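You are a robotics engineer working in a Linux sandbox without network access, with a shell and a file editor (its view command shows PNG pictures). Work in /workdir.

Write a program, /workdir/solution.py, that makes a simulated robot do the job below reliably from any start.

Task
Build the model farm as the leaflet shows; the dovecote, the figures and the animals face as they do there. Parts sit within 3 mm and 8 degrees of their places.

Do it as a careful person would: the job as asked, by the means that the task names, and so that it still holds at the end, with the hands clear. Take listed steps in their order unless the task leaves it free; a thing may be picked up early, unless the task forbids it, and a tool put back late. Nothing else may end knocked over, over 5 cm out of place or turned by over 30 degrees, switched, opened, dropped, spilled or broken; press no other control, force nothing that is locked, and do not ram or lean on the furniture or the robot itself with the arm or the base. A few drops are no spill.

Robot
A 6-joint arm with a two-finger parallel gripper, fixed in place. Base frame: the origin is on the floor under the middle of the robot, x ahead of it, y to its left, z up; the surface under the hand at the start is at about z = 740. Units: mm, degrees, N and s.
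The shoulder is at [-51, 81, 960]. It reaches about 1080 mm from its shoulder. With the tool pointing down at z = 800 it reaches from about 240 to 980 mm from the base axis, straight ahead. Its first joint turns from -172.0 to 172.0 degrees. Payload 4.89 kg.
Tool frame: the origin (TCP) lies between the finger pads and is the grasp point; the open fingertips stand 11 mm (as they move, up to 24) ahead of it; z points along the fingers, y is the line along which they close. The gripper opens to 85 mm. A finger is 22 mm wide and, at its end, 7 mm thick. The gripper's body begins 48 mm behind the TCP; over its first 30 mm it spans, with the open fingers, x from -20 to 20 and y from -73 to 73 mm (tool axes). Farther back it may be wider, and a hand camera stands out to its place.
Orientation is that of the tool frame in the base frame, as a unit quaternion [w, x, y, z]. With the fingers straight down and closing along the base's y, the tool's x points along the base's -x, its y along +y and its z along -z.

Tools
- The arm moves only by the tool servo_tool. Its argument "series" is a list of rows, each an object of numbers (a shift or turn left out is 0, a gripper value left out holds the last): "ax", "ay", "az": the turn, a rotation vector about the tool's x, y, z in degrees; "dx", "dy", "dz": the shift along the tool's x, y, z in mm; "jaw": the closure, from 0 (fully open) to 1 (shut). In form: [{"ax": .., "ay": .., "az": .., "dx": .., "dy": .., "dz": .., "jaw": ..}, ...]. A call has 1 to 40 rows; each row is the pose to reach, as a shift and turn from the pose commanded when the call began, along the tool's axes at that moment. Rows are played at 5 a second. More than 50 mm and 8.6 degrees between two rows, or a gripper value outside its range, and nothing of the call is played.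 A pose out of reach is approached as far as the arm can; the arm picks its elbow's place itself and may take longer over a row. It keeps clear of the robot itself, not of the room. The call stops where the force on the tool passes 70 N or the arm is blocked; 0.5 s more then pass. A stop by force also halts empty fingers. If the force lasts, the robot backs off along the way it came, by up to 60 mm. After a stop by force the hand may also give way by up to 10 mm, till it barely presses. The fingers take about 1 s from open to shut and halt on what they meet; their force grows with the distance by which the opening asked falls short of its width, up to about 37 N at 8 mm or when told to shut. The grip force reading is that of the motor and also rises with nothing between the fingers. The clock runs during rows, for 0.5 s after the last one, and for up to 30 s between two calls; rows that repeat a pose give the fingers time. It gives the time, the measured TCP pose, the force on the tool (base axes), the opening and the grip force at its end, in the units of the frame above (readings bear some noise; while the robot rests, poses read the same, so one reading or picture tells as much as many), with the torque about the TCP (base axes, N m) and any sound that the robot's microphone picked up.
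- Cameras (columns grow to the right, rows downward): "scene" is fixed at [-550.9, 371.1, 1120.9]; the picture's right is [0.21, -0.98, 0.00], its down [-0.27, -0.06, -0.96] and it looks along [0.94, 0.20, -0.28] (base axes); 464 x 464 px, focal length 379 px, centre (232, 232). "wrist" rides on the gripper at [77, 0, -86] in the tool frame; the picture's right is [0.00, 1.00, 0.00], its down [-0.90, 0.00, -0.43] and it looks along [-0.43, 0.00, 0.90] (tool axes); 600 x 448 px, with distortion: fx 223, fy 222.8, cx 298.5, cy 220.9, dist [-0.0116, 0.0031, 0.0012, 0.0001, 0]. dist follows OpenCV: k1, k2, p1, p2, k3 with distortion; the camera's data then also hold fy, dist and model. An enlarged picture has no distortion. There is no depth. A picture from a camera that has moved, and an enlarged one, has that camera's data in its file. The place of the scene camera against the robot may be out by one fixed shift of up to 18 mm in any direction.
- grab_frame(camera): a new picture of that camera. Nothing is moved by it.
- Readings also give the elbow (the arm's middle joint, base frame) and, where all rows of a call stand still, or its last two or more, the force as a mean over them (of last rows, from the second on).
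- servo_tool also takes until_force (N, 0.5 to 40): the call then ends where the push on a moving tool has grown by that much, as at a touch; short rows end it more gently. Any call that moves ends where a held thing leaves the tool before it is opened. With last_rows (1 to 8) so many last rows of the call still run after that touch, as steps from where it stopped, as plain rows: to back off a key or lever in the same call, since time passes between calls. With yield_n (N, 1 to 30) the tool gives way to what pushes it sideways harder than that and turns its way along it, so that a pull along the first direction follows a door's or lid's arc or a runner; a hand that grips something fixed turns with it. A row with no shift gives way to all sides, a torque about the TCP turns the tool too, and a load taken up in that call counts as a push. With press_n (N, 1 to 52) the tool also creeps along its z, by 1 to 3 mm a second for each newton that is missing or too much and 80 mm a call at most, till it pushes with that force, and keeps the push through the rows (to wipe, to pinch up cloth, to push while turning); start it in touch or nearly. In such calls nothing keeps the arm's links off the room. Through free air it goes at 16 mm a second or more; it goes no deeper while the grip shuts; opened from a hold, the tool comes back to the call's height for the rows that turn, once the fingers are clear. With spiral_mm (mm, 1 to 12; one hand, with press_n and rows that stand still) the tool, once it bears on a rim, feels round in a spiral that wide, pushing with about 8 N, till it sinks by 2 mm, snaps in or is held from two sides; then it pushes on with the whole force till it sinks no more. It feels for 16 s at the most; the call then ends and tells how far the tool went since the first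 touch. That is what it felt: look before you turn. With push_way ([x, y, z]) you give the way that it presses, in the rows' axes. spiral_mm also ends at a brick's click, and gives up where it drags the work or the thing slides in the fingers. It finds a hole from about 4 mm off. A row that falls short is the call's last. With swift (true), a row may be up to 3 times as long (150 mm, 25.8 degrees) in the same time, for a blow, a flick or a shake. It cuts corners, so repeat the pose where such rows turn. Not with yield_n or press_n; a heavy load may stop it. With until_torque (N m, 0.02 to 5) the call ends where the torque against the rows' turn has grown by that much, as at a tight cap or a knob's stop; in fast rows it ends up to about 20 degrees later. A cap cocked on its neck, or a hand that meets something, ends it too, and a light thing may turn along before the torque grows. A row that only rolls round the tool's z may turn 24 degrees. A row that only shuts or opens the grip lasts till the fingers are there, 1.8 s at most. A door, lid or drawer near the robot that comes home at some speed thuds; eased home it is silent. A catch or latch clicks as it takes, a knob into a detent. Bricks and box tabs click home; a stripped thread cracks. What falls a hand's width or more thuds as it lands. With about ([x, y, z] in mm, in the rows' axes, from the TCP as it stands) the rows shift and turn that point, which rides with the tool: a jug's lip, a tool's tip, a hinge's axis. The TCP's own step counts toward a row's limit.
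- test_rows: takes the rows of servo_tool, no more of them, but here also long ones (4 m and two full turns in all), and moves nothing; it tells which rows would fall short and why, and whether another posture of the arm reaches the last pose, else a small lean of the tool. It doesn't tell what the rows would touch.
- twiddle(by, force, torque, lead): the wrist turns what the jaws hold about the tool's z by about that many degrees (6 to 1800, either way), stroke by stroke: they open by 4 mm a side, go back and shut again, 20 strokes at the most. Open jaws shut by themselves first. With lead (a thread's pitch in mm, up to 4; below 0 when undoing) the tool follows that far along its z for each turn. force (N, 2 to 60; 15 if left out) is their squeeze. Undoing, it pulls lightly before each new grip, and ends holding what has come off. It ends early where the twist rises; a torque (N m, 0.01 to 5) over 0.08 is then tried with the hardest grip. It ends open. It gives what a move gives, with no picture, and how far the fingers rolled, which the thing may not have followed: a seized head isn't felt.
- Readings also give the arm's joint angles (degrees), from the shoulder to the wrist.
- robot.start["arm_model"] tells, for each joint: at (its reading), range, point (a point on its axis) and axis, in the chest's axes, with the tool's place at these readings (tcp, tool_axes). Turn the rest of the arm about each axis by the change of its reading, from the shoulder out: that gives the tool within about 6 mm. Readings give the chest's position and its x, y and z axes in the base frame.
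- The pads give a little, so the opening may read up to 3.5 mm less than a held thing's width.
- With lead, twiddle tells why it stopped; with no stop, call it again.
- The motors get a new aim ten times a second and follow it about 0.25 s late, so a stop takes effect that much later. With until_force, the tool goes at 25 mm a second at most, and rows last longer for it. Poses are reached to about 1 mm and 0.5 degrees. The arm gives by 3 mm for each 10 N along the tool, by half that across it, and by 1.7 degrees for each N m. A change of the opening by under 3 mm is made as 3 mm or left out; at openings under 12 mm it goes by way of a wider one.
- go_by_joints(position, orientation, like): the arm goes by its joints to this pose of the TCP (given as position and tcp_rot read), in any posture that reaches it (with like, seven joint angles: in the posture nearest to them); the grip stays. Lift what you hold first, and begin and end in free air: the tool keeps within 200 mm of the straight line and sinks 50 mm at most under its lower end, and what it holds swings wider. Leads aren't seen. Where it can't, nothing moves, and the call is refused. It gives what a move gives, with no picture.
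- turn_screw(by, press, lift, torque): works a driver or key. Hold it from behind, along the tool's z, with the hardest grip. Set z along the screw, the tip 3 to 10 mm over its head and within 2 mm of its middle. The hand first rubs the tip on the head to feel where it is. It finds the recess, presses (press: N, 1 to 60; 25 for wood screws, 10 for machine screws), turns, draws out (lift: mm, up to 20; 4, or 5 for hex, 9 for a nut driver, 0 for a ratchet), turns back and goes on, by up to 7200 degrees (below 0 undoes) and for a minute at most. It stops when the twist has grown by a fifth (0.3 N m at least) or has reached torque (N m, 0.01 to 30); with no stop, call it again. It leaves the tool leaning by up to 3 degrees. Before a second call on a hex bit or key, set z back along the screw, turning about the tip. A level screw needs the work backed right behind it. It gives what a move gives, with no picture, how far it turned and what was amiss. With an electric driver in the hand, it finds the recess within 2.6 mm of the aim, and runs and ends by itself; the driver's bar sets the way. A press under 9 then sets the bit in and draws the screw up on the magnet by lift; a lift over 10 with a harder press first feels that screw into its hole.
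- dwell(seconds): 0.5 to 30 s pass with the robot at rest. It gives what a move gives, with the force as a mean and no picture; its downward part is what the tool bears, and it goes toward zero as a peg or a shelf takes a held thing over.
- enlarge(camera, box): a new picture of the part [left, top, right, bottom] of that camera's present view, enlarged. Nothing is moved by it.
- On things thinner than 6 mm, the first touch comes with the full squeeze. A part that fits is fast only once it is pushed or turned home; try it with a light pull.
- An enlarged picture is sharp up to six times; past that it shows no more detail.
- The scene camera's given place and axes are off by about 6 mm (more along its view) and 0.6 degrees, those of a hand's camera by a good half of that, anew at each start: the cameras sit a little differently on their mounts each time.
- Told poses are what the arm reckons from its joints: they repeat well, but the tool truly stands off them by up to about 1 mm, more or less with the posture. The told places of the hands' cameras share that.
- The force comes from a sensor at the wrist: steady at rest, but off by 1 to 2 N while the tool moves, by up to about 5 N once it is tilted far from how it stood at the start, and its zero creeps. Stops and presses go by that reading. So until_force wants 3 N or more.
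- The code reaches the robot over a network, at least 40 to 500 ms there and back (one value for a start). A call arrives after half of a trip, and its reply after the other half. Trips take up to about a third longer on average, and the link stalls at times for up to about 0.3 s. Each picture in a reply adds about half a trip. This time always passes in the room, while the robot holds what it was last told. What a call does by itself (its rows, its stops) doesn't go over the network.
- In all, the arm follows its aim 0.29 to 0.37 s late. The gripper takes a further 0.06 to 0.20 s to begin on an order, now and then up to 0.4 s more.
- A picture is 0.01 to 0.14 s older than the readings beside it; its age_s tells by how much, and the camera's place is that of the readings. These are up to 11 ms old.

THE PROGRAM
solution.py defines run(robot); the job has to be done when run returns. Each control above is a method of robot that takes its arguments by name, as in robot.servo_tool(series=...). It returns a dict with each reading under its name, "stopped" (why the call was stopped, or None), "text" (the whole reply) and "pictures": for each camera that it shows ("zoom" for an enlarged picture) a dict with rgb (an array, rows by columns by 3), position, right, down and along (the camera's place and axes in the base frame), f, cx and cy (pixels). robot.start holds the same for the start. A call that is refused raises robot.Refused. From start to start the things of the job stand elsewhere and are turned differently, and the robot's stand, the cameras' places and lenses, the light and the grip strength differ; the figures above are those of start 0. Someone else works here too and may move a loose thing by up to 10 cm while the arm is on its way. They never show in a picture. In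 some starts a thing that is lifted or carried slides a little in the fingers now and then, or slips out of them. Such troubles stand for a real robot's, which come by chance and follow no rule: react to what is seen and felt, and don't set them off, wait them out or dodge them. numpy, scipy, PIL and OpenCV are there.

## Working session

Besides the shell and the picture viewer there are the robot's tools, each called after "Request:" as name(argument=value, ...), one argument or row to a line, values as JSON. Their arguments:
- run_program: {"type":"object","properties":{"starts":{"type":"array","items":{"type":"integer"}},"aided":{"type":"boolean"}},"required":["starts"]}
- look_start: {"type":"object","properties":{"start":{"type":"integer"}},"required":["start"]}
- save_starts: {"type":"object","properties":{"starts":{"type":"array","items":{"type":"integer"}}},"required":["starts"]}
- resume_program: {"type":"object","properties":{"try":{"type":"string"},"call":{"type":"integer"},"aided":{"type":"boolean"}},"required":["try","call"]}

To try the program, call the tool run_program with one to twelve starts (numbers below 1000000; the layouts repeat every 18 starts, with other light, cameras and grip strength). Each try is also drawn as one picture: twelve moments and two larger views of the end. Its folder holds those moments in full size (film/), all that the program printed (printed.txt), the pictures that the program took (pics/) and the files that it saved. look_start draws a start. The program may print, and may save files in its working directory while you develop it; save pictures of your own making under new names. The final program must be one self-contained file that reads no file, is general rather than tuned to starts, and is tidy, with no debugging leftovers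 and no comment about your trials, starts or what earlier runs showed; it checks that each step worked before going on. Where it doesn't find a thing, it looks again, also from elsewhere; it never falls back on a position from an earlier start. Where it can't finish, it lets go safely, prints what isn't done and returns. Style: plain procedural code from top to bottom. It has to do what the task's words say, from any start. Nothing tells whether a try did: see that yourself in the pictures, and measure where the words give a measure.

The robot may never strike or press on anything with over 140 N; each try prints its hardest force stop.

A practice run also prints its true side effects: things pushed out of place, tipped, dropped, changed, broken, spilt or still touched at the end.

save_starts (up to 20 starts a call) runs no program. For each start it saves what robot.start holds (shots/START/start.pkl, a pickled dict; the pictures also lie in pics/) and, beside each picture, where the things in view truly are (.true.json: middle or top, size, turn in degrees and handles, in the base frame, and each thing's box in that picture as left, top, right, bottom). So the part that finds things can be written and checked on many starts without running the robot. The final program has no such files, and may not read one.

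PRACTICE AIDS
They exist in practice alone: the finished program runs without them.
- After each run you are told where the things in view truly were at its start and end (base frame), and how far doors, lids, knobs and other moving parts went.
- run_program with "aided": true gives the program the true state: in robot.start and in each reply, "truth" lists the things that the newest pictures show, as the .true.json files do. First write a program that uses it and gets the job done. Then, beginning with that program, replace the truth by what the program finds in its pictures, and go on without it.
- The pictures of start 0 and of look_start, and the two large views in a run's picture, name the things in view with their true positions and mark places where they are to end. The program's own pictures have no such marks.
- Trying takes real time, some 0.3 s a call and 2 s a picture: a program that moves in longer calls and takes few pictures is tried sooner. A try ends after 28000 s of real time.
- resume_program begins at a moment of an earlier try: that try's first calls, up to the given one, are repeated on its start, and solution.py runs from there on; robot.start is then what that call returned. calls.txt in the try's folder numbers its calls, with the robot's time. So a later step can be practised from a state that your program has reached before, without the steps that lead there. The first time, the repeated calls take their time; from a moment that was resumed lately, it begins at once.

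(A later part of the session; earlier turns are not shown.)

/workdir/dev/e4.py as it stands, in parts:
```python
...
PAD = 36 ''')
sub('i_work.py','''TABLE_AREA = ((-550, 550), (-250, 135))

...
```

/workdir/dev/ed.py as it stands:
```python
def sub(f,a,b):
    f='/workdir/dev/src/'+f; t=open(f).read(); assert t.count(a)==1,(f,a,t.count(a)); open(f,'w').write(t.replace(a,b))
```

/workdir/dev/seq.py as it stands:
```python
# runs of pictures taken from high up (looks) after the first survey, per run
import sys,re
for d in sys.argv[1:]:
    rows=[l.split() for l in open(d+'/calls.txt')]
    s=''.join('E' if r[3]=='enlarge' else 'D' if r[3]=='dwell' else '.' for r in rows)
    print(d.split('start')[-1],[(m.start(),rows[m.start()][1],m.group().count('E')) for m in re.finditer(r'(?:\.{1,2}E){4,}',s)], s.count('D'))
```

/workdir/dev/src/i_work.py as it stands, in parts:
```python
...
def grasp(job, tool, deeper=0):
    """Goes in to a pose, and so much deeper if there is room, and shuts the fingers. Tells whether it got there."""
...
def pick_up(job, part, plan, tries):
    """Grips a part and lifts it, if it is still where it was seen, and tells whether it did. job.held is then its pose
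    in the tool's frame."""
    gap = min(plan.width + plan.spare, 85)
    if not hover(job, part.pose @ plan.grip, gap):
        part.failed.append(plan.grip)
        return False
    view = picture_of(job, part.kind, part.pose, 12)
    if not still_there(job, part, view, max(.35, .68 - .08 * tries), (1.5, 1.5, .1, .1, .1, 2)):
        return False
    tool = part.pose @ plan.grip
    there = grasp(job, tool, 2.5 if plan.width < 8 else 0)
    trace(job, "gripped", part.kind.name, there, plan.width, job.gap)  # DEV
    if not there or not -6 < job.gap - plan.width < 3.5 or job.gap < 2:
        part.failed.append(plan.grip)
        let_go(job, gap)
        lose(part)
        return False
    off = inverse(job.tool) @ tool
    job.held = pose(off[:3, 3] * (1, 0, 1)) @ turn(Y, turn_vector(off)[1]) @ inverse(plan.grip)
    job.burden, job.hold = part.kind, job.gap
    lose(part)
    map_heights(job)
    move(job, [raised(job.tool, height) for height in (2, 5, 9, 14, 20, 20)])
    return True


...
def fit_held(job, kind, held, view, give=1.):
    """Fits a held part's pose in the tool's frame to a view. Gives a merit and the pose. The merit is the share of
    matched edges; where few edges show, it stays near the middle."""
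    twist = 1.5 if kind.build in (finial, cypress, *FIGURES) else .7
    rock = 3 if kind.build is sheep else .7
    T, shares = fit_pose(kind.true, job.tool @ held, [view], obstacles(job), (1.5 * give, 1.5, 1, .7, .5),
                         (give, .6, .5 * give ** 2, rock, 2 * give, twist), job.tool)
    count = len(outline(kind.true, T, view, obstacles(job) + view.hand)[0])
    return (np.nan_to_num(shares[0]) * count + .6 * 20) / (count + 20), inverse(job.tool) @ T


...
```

```bash
cd /workdir/dev; python - <<'E'
from ed import sub
sub('i_work.py',"    rock = 3 if kind.build is sheep else .7\n","    rock = 3 if kind.build is sheep or kind.build is canopy and 18 < job.gap < 26 else .7  # narrow or rounded flanks\n")
sub('i_work.py',"""    there = grasp(job, tool, 2.5 if plan.width < 8 else 0)
""","""    by_rods = plan.width < 8 or part.kind.build is canopy and 28 < plan.width < 36
    there = grasp(job, tool, 2.5 if by_rods else 0)
""")
E
python build.py final; grep -n "DEV\|trace\|INJECT\|SLIP\|open(" ../solution.py; python lint.py; awk 'length>120' ../solution.py; cp ../solution.py final_044.py; rm -rf src_044; cp -r src src_044; python -c "print([ (s,s%18) for s in range(7200,7218)])"
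```

```text
2131 lines
unused {'run'}
[(7200, 0), (7201, 1), (7202, 2), (7203, 3), (7204, 4), (7205, 5), (7206, 6), (7207, 7), (7208, 8), (7209, 9), (7210, 10), (7211, 11), (7212, 12), (7213, 13), (7214, 14), (7215, 15), (7216, 16), (7217, 17)]
```

Request:
run_program(
  starts=[7217,7206,7201,7210,7214,7205],
)

```text
start 7217: the program ran to its end; ended at 1056 s after 479 calls; force stops 0; side effects: none; picture: runs/044_start7217/film.png
truly, at the start (base frame, mm): long barn wall middle [318.0, 721.0, 789.0], turned -45.0 degrees; short barn wall middle [237.0, 803.0, 789.0], turned -45.0 degrees; short barn wall middle [184.0, 750.0, 789.0], turned -45.0 degrees; barn post middle [233.0, 707.0, 788.0], turned -45.0 degrees; barn post middle [269.0, 672.0, 788.0], turned -45.0 degrees; clay donkey middle [362.0, 328.0, 780.0], turned 89.0 degrees; barn beam middle [233.0, 440.0, 758.0], turned 48.0 degrees; barn roof middle [70.0, 623.0, 779.0], turned 68.0 degrees; dovecote foot middle [658.0, 361.0, 782.0], turned -45.0 degrees; dovecote loft middle [491.0, 223.0, 777.0], turned -45.0 degrees; dovecote roof middle [548.0, 159.0, 775.0], turned -45.0 degrees; brass finial middle [266.0, 352.0, 761.0], turned -5.0 degrees; model cypress middle [778.0, 262.0, 807.0], turned -45.0 degrees; model cypress middle [728.0, 212.0, 807.0], turned -45.0 degrees; model well middle [714.0, 304.0, 768.0], turned -45.0 degrees; well canopy middle [380.0, 199.0, 747.0], turned 97.0 degrees
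truly, at the end (base frame, mm): long barn wall middle [453.0, 572.0, 799.0], turned -45.0 degrees; short barn wall middle [472.0, 509.0, 799.0], turned 135.0 degrees; short barn wall middle [388.0, 592.0, 799.0], turned -45.0 degrees; barn post middle [442.0, 479.0, 798.0], turned -135.0 degrees; barn post middle [359.0, 563.0, 798.0], turned 45.0 degrees; clay donkey middle [423.0, 539.0, 790.0], turned -45.0 degrees; barn beam middle [400.0, 521.0, 831.0], turned -45.0 degrees; barn roof middle [427.0, 548.0, 857.0], turned -45.0 degrees; dovecote foot middle [544.0, 446.0, 792.0], turned -45.0 degrees; dovecote loft middle [544.0, 445.0, 839.0], turned -45.0 degrees; dovecote roof middle [544.0, 445.0, 879.0], turned -45.0 degrees; brass finial middle [544.0, 446.0, 912.0], turned -10.0 degrees; model cypress middle [519.0, 494.0, 817.0], turned -46.0 degrees; model cypress middle [589.0, 416.0, 817.0], turned -135.0 degrees; model well middle [457.0, 401.0, 778.0], turned -45.0 degrees; well canopy middle [458.0, 400.0, 808.0], turned 135.0 degrees
The farm is built.

start 7206: the program ran to its end; ended at 1075 s after 426 calls; force stops 0; side effects: none; picture: runs/044_start7206/film.png
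truly, at the start (base frame, mm): long barn wall middle [389.0, 721.0, 789.0], turned -45.0 degrees; short barn wall middle [283.0, 824.0, 789.0], turned -51.0 degrees; short barn wall middle [255.0, 750.0, 789.0], turned -45.0 degrees; barn post middle [304.0, 707.0, 788.0], turned -45.0 degrees; barn post middle [339.0, 672.0, 788.0], turned -45.0 degrees; clay donkey middle [272.0, 497.0, 780.0], turned -125.0 degrees; barn beam middle [424.0, 310.0, 758.0], turned 112.0 degrees; barn roof middle [201.0, 621.0, 779.0], turned 73.0 degrees; dovecote foot middle [728.0, 361.0, 782.0], turned -45.0 degrees; dovecote loft middle [562.0, 223.0, 777.0], turned -45.0 degrees; dovecote roof middle [619.0, 159.0, 775.0], turned -45.0 degrees; brass finial middle [457.0, 366.0, 773.0], turned -147.0 degrees; model cypress middle [849.0, 262.0, 807.0], turned -45.0 degrees; model cypress middle [799.0, 212.0, 807.0], turned -45.0 degrees; model well middle [785.0, 304.0, 768.0], turned -45.0 degrees; well canopy middle [622.0, 56.0, 754.0], turned -151.0 degrees
truly, at the end (base frame, mm): long barn wall middle [523.0, 573.0, 799.0], turned -45.0 degrees; short barn wall middle [459.0, 592.0, 799.0], turned -45.0 degrees; short barn wall middle [543.0, 509.0, 799.0], turned -45.0 degrees; barn post middle [513.0, 479.0, 798.0], turned -45.0 degrees; barn post middle [430.0, 563.0, 798.0], turned -135.0 degrees; clay donkey middle [493.0, 539.0, 790.0], turned -45.0 degrees; barn beam middle [472.0, 521.0, 831.0], turned 135.0 degrees; barn roof middle [499.0, 548.0, 857.0], turned -45.0 degrees; dovecote foot middle [615.0, 445.0, 792.0], turned -45.0 degrees; dovecote loft middle [615.0, 445.0, 839.0], turned -45.0 degrees; dovecote roof middle [615.0, 445.0, 879.0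], turned -45.0 degrees; brass finial middle [616.0, 444.0, 912.0], turned 145.0 degrees; model cypress middle [590.0, 495.0, 817.0], turned -134.0 degrees; model cypress middle [659.0, 416.0, 817.0], turned -44.0 degrees; model well middle [528.0, 401.0, 778.0], turned -45.0 degrees; well canopy middle [529.0, 401.0, 808.0], turned 136.0 degrees
The farm is built.

start 7201: the program ran to its end; ended at 1139 s after 418 calls; force stops 0; side effects: none; picture: runs/044_start7201/film.png
truly, at the start (base frame, mm): long barn wall middle [460.0, 721.0, 789.0], turned -45.0 degrees; short barn wall middle [378.0, 803.0, 789.0], turned -45.0 degrees; short barn wall middle [274.0, 738.0, 789.0], turned -27.0 degrees; barn post middle [375.0, 707.0, 788.0], turned -45.0 degrees; barn post middle [410.0, 672.0, 788.0], turned -45.0 degrees; clay donkey middle [451.0, 631.0, 780.0], turned -45.0 degrees; barn beam middle [420.0, 352.0, 758.0], turned -48.0 degrees; barn roof middle [330.0, 572.0, 779.0], turned 68.0 degrees; dovecote foot middle [799.0, 361.0, 782.0], turned -45.0 degrees; dovecote loft middle [677.0, 230.0, 777.0], turned 132.0 degrees; dovecote roof middle [656.0, 126.0, 775.0], turned -2.0 degrees; brass finial middle [503.0, 339.0, 773.0], turned -53.0 degrees; model cypress middle [919.0, 262.0, 807.0], turned -45.0 degrees; model cypress middle [870.0, 212.0, 807.0], turned -45.0 degrees; model well middle [856.0, 304.0, 768.0], turned -45.0 degrees; well canopy middle [726.0, 34.0, 763.0], turned -25.0 degrees
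truly, at the end (base frame, mm): long barn wall middle [594.0, 573.0, 799.0], turned -45.0 degrees; short barn wall middle [614.0, 509.0, 799.0], turned 135.0 degrees; short barn wall middle [530.0, 592.0, 799.0], turned -45.0 degrees; barn post middle [584.0, 479.0, 798.0], turned -135.0 degrees; barn post middle [500.0, 562.0, 798.0], turned -135.0 degrees; clay donkey middle [563.0, 539.0, 790.0], turned -45.0 degrees; barn beam middle [541.0, 520.0, 831.0], turned 135.0 degrees; barn roof middle [568.0, 548.0, 857.0], turned -45.0 degrees; dovecote foot middle [685.0, 445.0, 792.0], turned -45.0 degrees; dovecote loft middle [685.0, 446.0, 839.0], turned -45.0 degrees; dovecote roof middle [685.0, 446.0, 879.0], turned -45.0 degrees; brass finial middle [685.0, 446.0, 912.0], turned -16.0 degrees; model cypress middle [730.0, 415.0, 817.0], turned 45.0 degrees; model cypress middle [661.0, 495.0, 817.0], turned -135.0 degrees; model well middle [599.0, 401.0, 778.0], turned -45.0 degrees; well canopy middle [600.0, 402.0, 809.0], turned 135.0 degrees
The farm is built.

start 7210: the program ran to its end; ended at 1126 s after 413 calls; force stops 0; side effects: none; picture: runs/044_start7210/film.png
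truly, at the start (base frame, mm): long barn wall middle [283.0, 615.0, 789.0], turned -45.0 degrees; short barn wall middle [202.0, 697.0, 789.0], turned -45.0 degrees; short barn wall middle [103.0, 606.0, 789.0], turned -60.0 degrees; barn post middle [198.0, 601.0, 788.0], turned -45.0 degrees; barn post middle [233.0, 566.0, 788.0], turned -45.0 degrees; clay donkey middle [274.0, 525.0, 780.0], turned -45.0 degrees; barn beam middle [312.0, 185.0, 758.0], turned 128.0 degrees; barn roof middle [127.0, 443.0, 779.0], turned -102.0 degrees; dovecote foot middle [622.0, 255.0, 782.0], turned -45.0 degrees; dovecote loft middle [456.0, 117.0, 777.0], turned -45.0 degrees; dovecote roof middle [513.0, 53.0, 775.0], turned -45.0 degrees; brass finial middle [360.0, 257.0, 773.0], turned -73.0 degrees; model cypress middle [742.0, 156.0, 807.0], turned -45.0 degrees; model cypress middle [693.0, 106.0, 807.0], turned -45.0 degrees; model well middle [679.0, 198.0, 768.0], turned -45.0 degrees; well canopy middle [625.0, -120.0, 747.0], turned 40.0 degrees
truly, at the end (base frame, mm): short barn wall middle [436.0, 403.0, 799.0], turned 135.0 degrees; barn post middle [324.0, 456.0, 798.0], turned -135.0 degrees; barn post middle [407.0, 373.0, 798.0], turned 45.0 degrees; clay donkey middle [386.0, 433.0, 790.0], turned -45.0 degrees; barn beam middle [365.0, 415.0, 831.0], turned -45.0 degrees; barn roof middle [393.0, 442.0, 857.0], turned 135.0 degrees; dovecote foot middle [509.0, 339.0, 792.0], turned -45.0 degrees; dovecote loft middle [509.0, 339.0, 839.0], turned -45.0 degrees; dovecote roof middle [508.0, 339.0, 879.0], turned 135.0 degrees; brass finial middle [508.0, 339.0, 912.0], turned -144.0 degrees; model cypress middle [553.0, 310.0, 817.0], turned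 46.0 degrees; model cypress middle [483.0, 388.0, 817.0], turned -134.0 degrees; model well middle [422.0, 295.0, 778.0], turned -45.0 degrees; well canopy middle [422.0, 295.0, 808.0], turned -45.0 degrees; clay shepherd middle [289.0, 413.0, 796.0], turned -45.0 degrees; clay lavender seller middle [369.0, 333.0, 796.0], turned -45.0 degrees
The farm is built.

start 7214: the program ran to its end; ended at 1247 s after 485 calls; force stops 0; side effects: none; picture: runs/044_start7214/film.png
truly, at the start (base frame, mm): long barn wall middle [424.0, 686.0, 789.0], turned -45.0 degrees; short barn wall middle [193.0, 663.0, 789.0], turned 162.0 degrees; short barn wall middle [290.0, 714.0, 789.0], turned -45.0 degrees; barn post middle [339.0, 672.0, 788.0], turned -45.0 degrees; barn post middle [375.0, 636.0, 788.0], turned -45.0 degrees; clay donkey middle [152.0, 507.0, 749.0], turned 134.0 degrees; barn beam middle [425.0, 342.0, 758.0], turned -29.0 degrees; barn roof middle [262.0, 566.0, 779.0], turned -45.0 degrees; dovecote foot middle [764.0, 325.0, 782.0], turned -45.0 degrees; dovecote loft middle [597.0, 187.0, 777.0], turned -45.0 degrees; dovecote roof middle [654.0, 124.0, 775.0], turned -45.0 degrees; brass finial middle [522.0, 289.0, 773.0], turned 170.0 degrees; model cypress middle [884.0, 226.0, 807.0], turned -45.0 degrees; model cypress middle [834.0, 177.0, 807.0], turned -45.0 degrees; model well middle [820.0, 269.0, 768.0], turned -45.0 degrees; well canopy middle [720.0, -44.0, 763.0], turned 68.0 degrees
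truly, at the end (base frame, mm): short barn wall middle [494.0, 557.0, 799.0], turned 135.0 degrees; short barn wall middle [578.0, 474.0, 799.0], turned -45.0 degrees; barn post middle [465.0, 527.0, 798.0], turned -135.0 degrees; barn post middle [548.0, 444.0, 798.0], turned -135.0 degrees; clay donkey middle [529.0, 503.0, 790.0], turned -45.0 degrees; barn beam middle [507.0, 485.0, 831.0], turned 135.0 degrees; barn roof middle [533.0, 513.0, 857.0], turned 135.0 degrees; dovecote foot middle [650.0, 410.0, 792.0], turned -45.0 degrees; dovecote loft middle [650.0, 410.0, 839.0], turned -45.0 degrees; dovecote roof middle [651.0, 411.0, 879.0], turned 45.0 degrees; brass finial middle [650.0, 410.0, 912.0], turned -54.0 degrees; model cypress middle [695.0, 380.0, 817.0], turned 45.0 degrees; model cypress middle [625.0, 460.0, 817.0], turned -135.0 degrees; model well middle [563.0, 366.0, 778.0], turned -45.0 degrees; well canopy middle [563.0, 365.0, 808.0], turned 135.0 degrees; clay shepherd middle [431.0, 484.0, 796.0], turned -45.0 degrees
The farm is built.

start 7205: the program ran to its end; ended at 1093 s after 457 calls; force stops 0; side effects: none; picture: runs/044_start7205/film.png
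truly, at the start (base frame, mm): long barn wall middle [354.0, 686.0, 789.0], turned -45.0 degrees; short barn wall middle [272.0, 767.0, 789.0], turned -45.0 degrees; short barn wall middle [193.0, 727.0, 789.0], turned -46.0 degrees; barn post middle [269.0, 672.0, 788.0], turned -45.0 degrees; barn post middle [304.0, 636.0, 788.0], turned -45.0 degrees; clay donkey middle [288.0, 529.0, 780.0], turned -3.0 degrees; barn beam middle [359.0, 349.0, 758.0], turned -22.0 degrees; barn roof middle [153.0, 609.0, 779.0], turned 123.0 degrees; dovecote foot middle [693.0, 325.0, 782.0], turned -45.0 degrees; dovecote loft middle [527.0, 187.0, 777.0], turned -45.0 degrees; dovecote roof middle [583.0, 124.0, 775.0], turned -45.0 degrees; brass finial middle [424.0, 265.0, 773.0], turned -24.0 degrees; model cypress middle [813.0, 226.0, 807.0], turned -45.0 degrees; model cypress middle [764.0, 177.0, 807.0], turned -45.0 degrees; model well middle [750.0, 269.0, 768.0], turned -45.0 degrees; well canopy middle [626.0, 14.0, 758.0], turned 162.0 degrees
truly, at the end (base frame, mm): short barn wall middle [507.0, 474.0, 799.0], turned 135.0 degrees; short barn wall middle [424.0, 557.0, 799.0], turned -45.0 degrees; barn post middle [478.0, 444.0, 798.0], turned -45.0 degrees; barn post middle [394.0, 527.0, 798.0], turned 45.0 degrees; clay donkey middle [458.0, 504.0, 790.0], turned -45.0 degrees; barn beam middle [435.0, 486.0, 831.0], turned 135.0 degrees; barn roof middle [462.0, 513.0, 857.0], turned 135.0 degrees; dovecote foot middle [579.0, 410.0, 792.0], turned -45.0 degrees; dovecote loft middle [579.0, 409.0, 839.0], turned -45.0 degrees; dovecote roof middle [579.0, 409.0, 879.0], turned -135.0 degrees; brass finial middle [578.0, 409.0, 912.0], turned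 90.0 degrees; model cypress middle [624.0, 380.0, 817.0], turned 45.0 degrees; model cypress middle [554.0, 460.0, 817.0], turned -134.0 degrees; model well middle [492.0, 365.0, 778.0], turned -45.0 degrees; well canopy middle [491.0, 366.0, 808.0], turned 135.0 degrees; clay shepherd middle [360.0, 483.0, 796.0], turned -45.0 degrees
The farm is built.
```

```bash
cd /workdir/dev; cat ends.py; python ends.py m1.png ../runs/044_*; python seq.py ../runs/044_*; for d in ../runs/044_*; do echo $d; cat $d/printed.txt | tail -3; done
```

```text
# last front view of each run, turned upright and cropped to the plate
import sys,glob,json,numpy as np,cv2
from PIL import Image
out=[]
for d in sys.argv[2:]:
    f=sorted(glob.glob(d+'/pics/*_zoom.png'),key=lambda s:int(s.split('/')[-1].split('_')[0]))[-1]
    im=np.array(Image.open(f).convert('RGB')); j=json.load(open(f[:-4]+'.json'))
    r,dn=np.array(j['right']),np.array(j['down'])
    ang=np.degrees(np.arctan2(r[2],-dn[2])); u=np.array([1,-1,0]); ang=np.degrees(np.arctan2(dn@u,r@u))
    h,w=im.shape[:2]; s=900/w
    M=cv2.getRotationMatrix2D((w/2,h/2),ang,s); M[:,2]+=(360-w/2,235-h/2)
    o=cv2.warpAffine(im,M,(720,420),flags=cv2.INTER_CUBIC)
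    cv2.putText(o,d.split('start')[-1],(5,25),0,.9,(255,255,0),2); out.append(o); print(f,im.shape)
while len(out)%2: out.append(0*out[0])
Image.fromarray(np.vstack([np.hstack(out[i:i+2]) for i in range(0,len(out),2)])).save(sys.argv[1])
../runs/044_start7201/pics/470_zoom.png (447, 600, 3)
../runs/044_start7205/pics/510_zoom.png (447, 600, 3)
../runs/044_start7206/pics/477_zoom.png (447, 600, 3)
../runs/044_start7210/pics/465_zoom.png (447, 600, 3)
../runs/044_start7214/pics/538_zoom.png (447, 600, 3)
../runs/044_start7217/pics/529_zoom.png (447, 600, 3)
7201 [(4, '13.7', 46), (407, '1119.5', 5)] 0
7205 [(4, '12.3', 42), (396, '964.4', 7), (421, '1018.3', 7), (446, '1075.3', 5)] 0
7206 [(4, '13.2', 38), (102, '241.1', 9), (415, '1056.9', 5)] 0
7210 [(4, '13.4', 38), (352, '982.2', 7), (377, '1044.1', 7), (402, '1106.9', 5)] 0
7214 [(4, '13.9', 46), (118, '283.5', 9), (474, '1228.2', 5)] 0
7217 [(4, '13.3', 30), (118, '264.1', 9), (283, '623.2', 9), (432, '969.1', 7), (458, '1023.9', 10)] 0
../runs/044_start7201
The farm is built.
../runs/044_start7205
The farm is built.
../runs/044_start7206
The farm is built.
../runs/044_start7210
The farm is built.
../runs/044_start7214
The farm is built.
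../runs/044_start7217
The farm is built.
```

View /workdir/dev/m1.png

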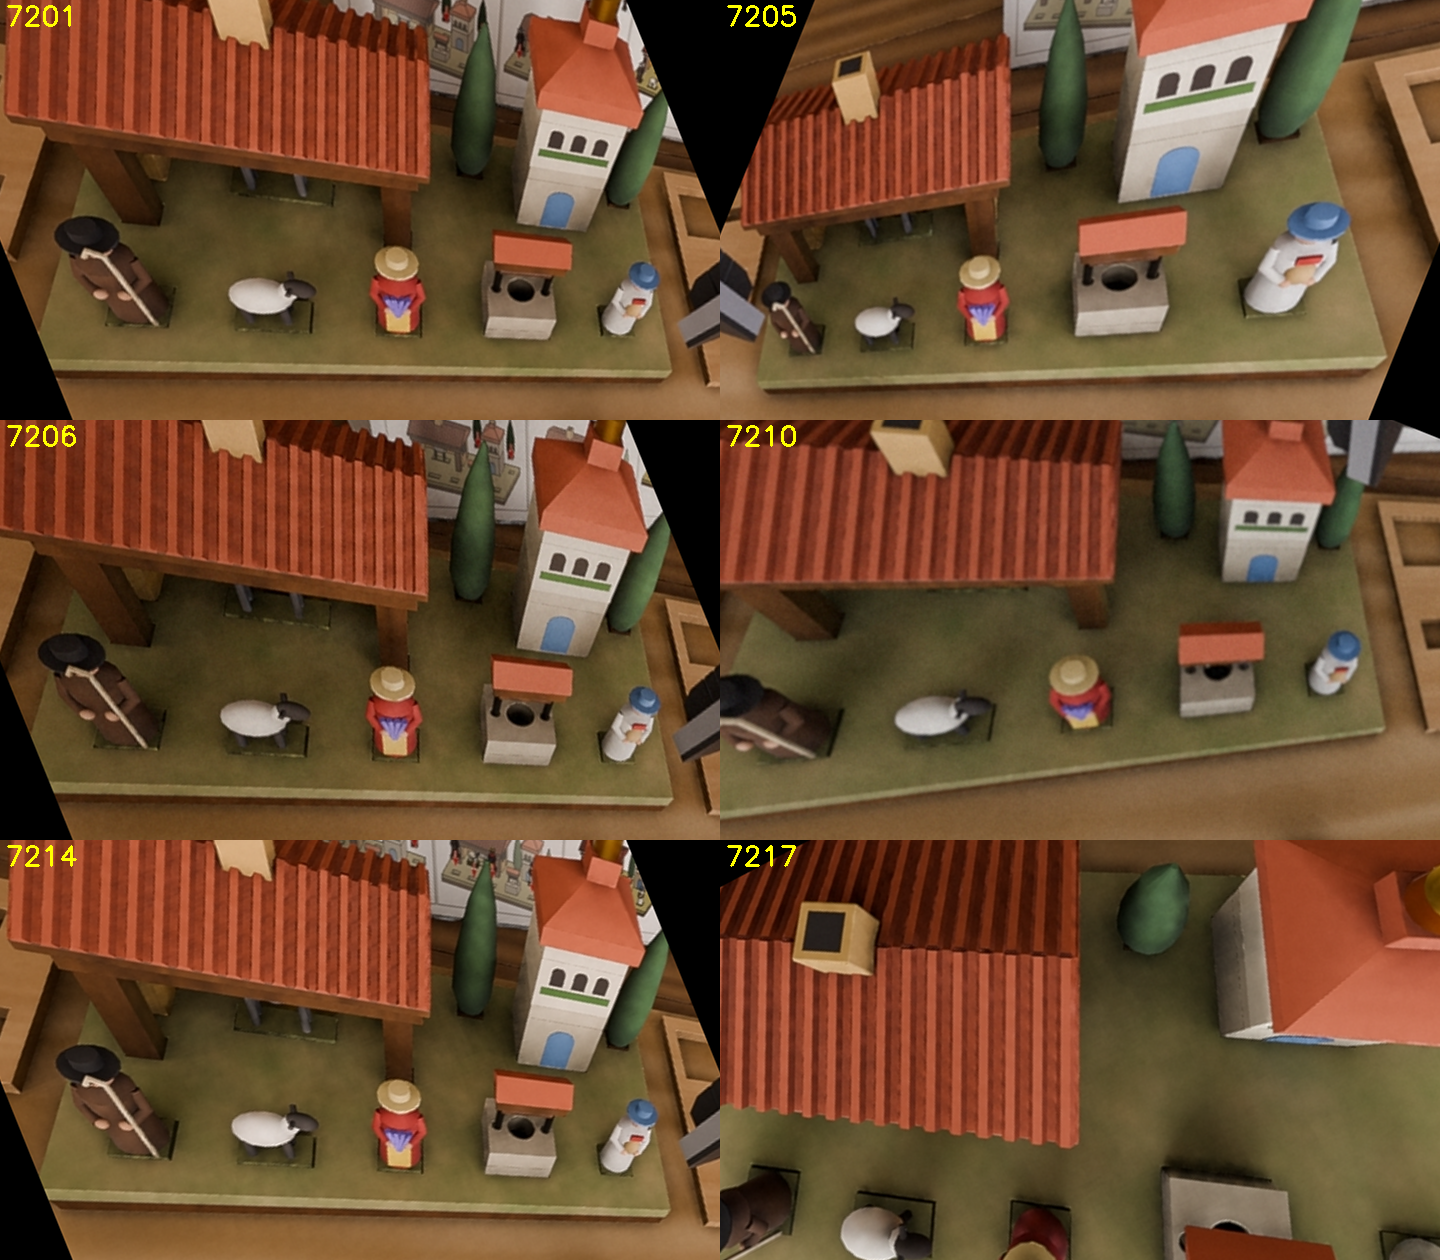

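```bash
cd /workdir/dev; cat around.py; cat seq.py; sed -n 95,116p ../runs/044_start7206/calls.txt | tr '\n' ';'; echo; sed -n 105,130p ../runs/044_start7214/calls.txt | tr '\n' ';'
```

```text
# pictures around a call: around.py OUT RUN:CALL ...
import sys,glob,numpy as np,cv2
from PIL import Image
out=[]
for a in sys.argv[2:]:
    d,c=a.split(':'); d=[x for x in sorted(glob.glob('../runs/*start'+d)) if glob.glob(x+'/pics/*_zoom.png')][-1]
    rows=[l.split() for l in open(d+'/calls.txt')]
    k=sum(r[3]=='enlarge' for r in rows[:int(c)])
    fs=sorted(glob.glob(d+'/pics/*_zoom.png'),key=lambda s:int(s.split('/')[-1].split('_')[0]))
    es=[r for r in rows if r[3]=='enlarge']
    for i in range(k-1,k+9):
        o=cv2.resize(np.array(Image.open(fs[min(i,len(fs)-1)]).convert('RGB')),(320,240),interpolation=cv2.INTER_AREA)
        cv2.putText(o,d[-4:]+' c'+es[min(i,len(es)-1)][0],(5,18),0,.55,(255,255,0),2); out.append(o)
Image.fromarray(np.vstack([np.hstack(out[i:i+5]) for i in range(0,len(out),5)])).save(sys.argv[1])
# runs of pictures taken from high up (looks) after the first survey, per run
import sys,re
for d in sys.argv[1:]:
    rows=[l.split() for l in open(d+'/calls.txt')]
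    s=''.join('E' if r[3]=='enlarge' else 'D' if r[3]=='dwell' else '.' for r in rows)
    print(d.split('start')[-1],[(m.start(),rows[m.start()][1],m.group().count('E')) for m in re.finditer(r'(?:\.{1,2}E){4,}',s)], s.count('D'))
95 222.8 s enlarge;96 226.8 s servo_tool;97 229.1 s servo_tool;98 231.3 s servo_tool;99 233.5 s servo_tool;100 235.1 s servo_tool;101 236.6 s servo_tool;102 238.5 s servo_tool;103 241.1 s servo_tool;104 243.3 s servo_tool;105 243.7 s enlarge;106 247.1 s servo_tool;107 247.4 s enlarge;108 250.9 s servo_tool;109 251.3 s enlarge;110 254.4 s servo_tool;111 254.8 s enlarge;112 258.4 s servo_tool;113 258.8 s enlarge;114 262.9 s servo_tool;115 263.3 s enlarge;116 267.1 s servo_tool;
105 248.3 s servo_tool;106 254.1 s servo_tool;107 255.9 s servo_tool;108 258.7 s servo_tool;109 259.0 s enlarge;110 263.5 s servo_tool;111 263.8 s enlarge;112 267.8 s servo_tool;113 270.1 s servo_tool;114 272.1 s servo_tool;115 274.3 s servo_tool;116 276.8 s servo_tool;117 278.4 s servo_tool;118 280.6 s servo_tool;119 283.5 s servo_tool;120 286.0 s servo_tool;121 286.3 s enlarge;122 289.9 s servo_tool;123 290.3 s enlarge;124 293.9 s servo_tool;125 294.2 s enlarge;126 297.5 s servo_tool;127 297.8 s enlarge;128 302.3 s servo_tool;129 302.6 s enlarge;130 306.6 s servo_tool;
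```

View /workdir/runs/044_start7217/film.png

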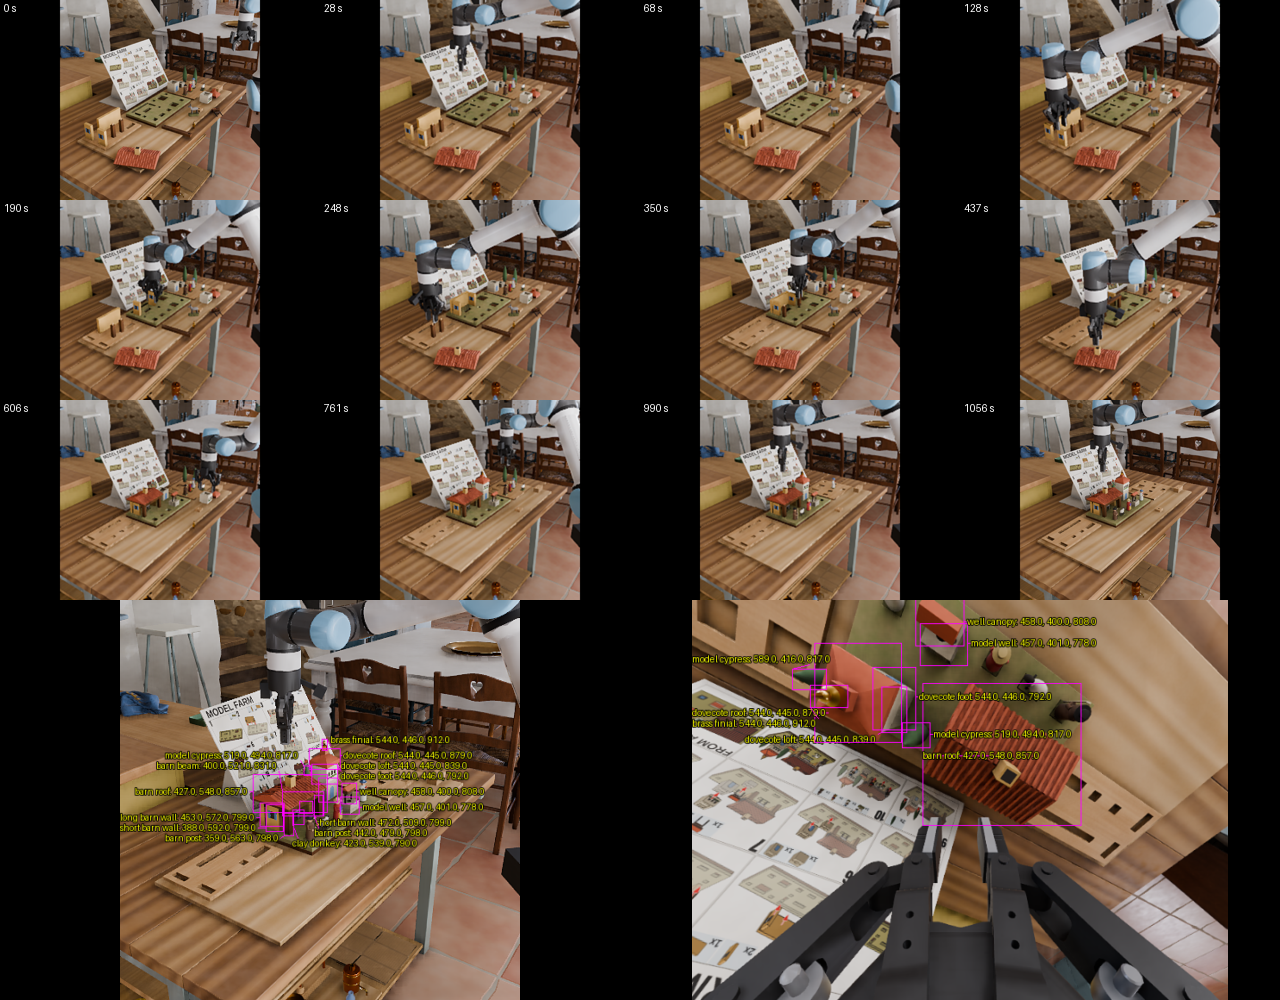

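```bash
cd /workdir/dev; python around.py m2.png 7206:102 7214:118 7217:118 7217:283; python around.py m3.png 7217:458
```

```text
(no output)
```

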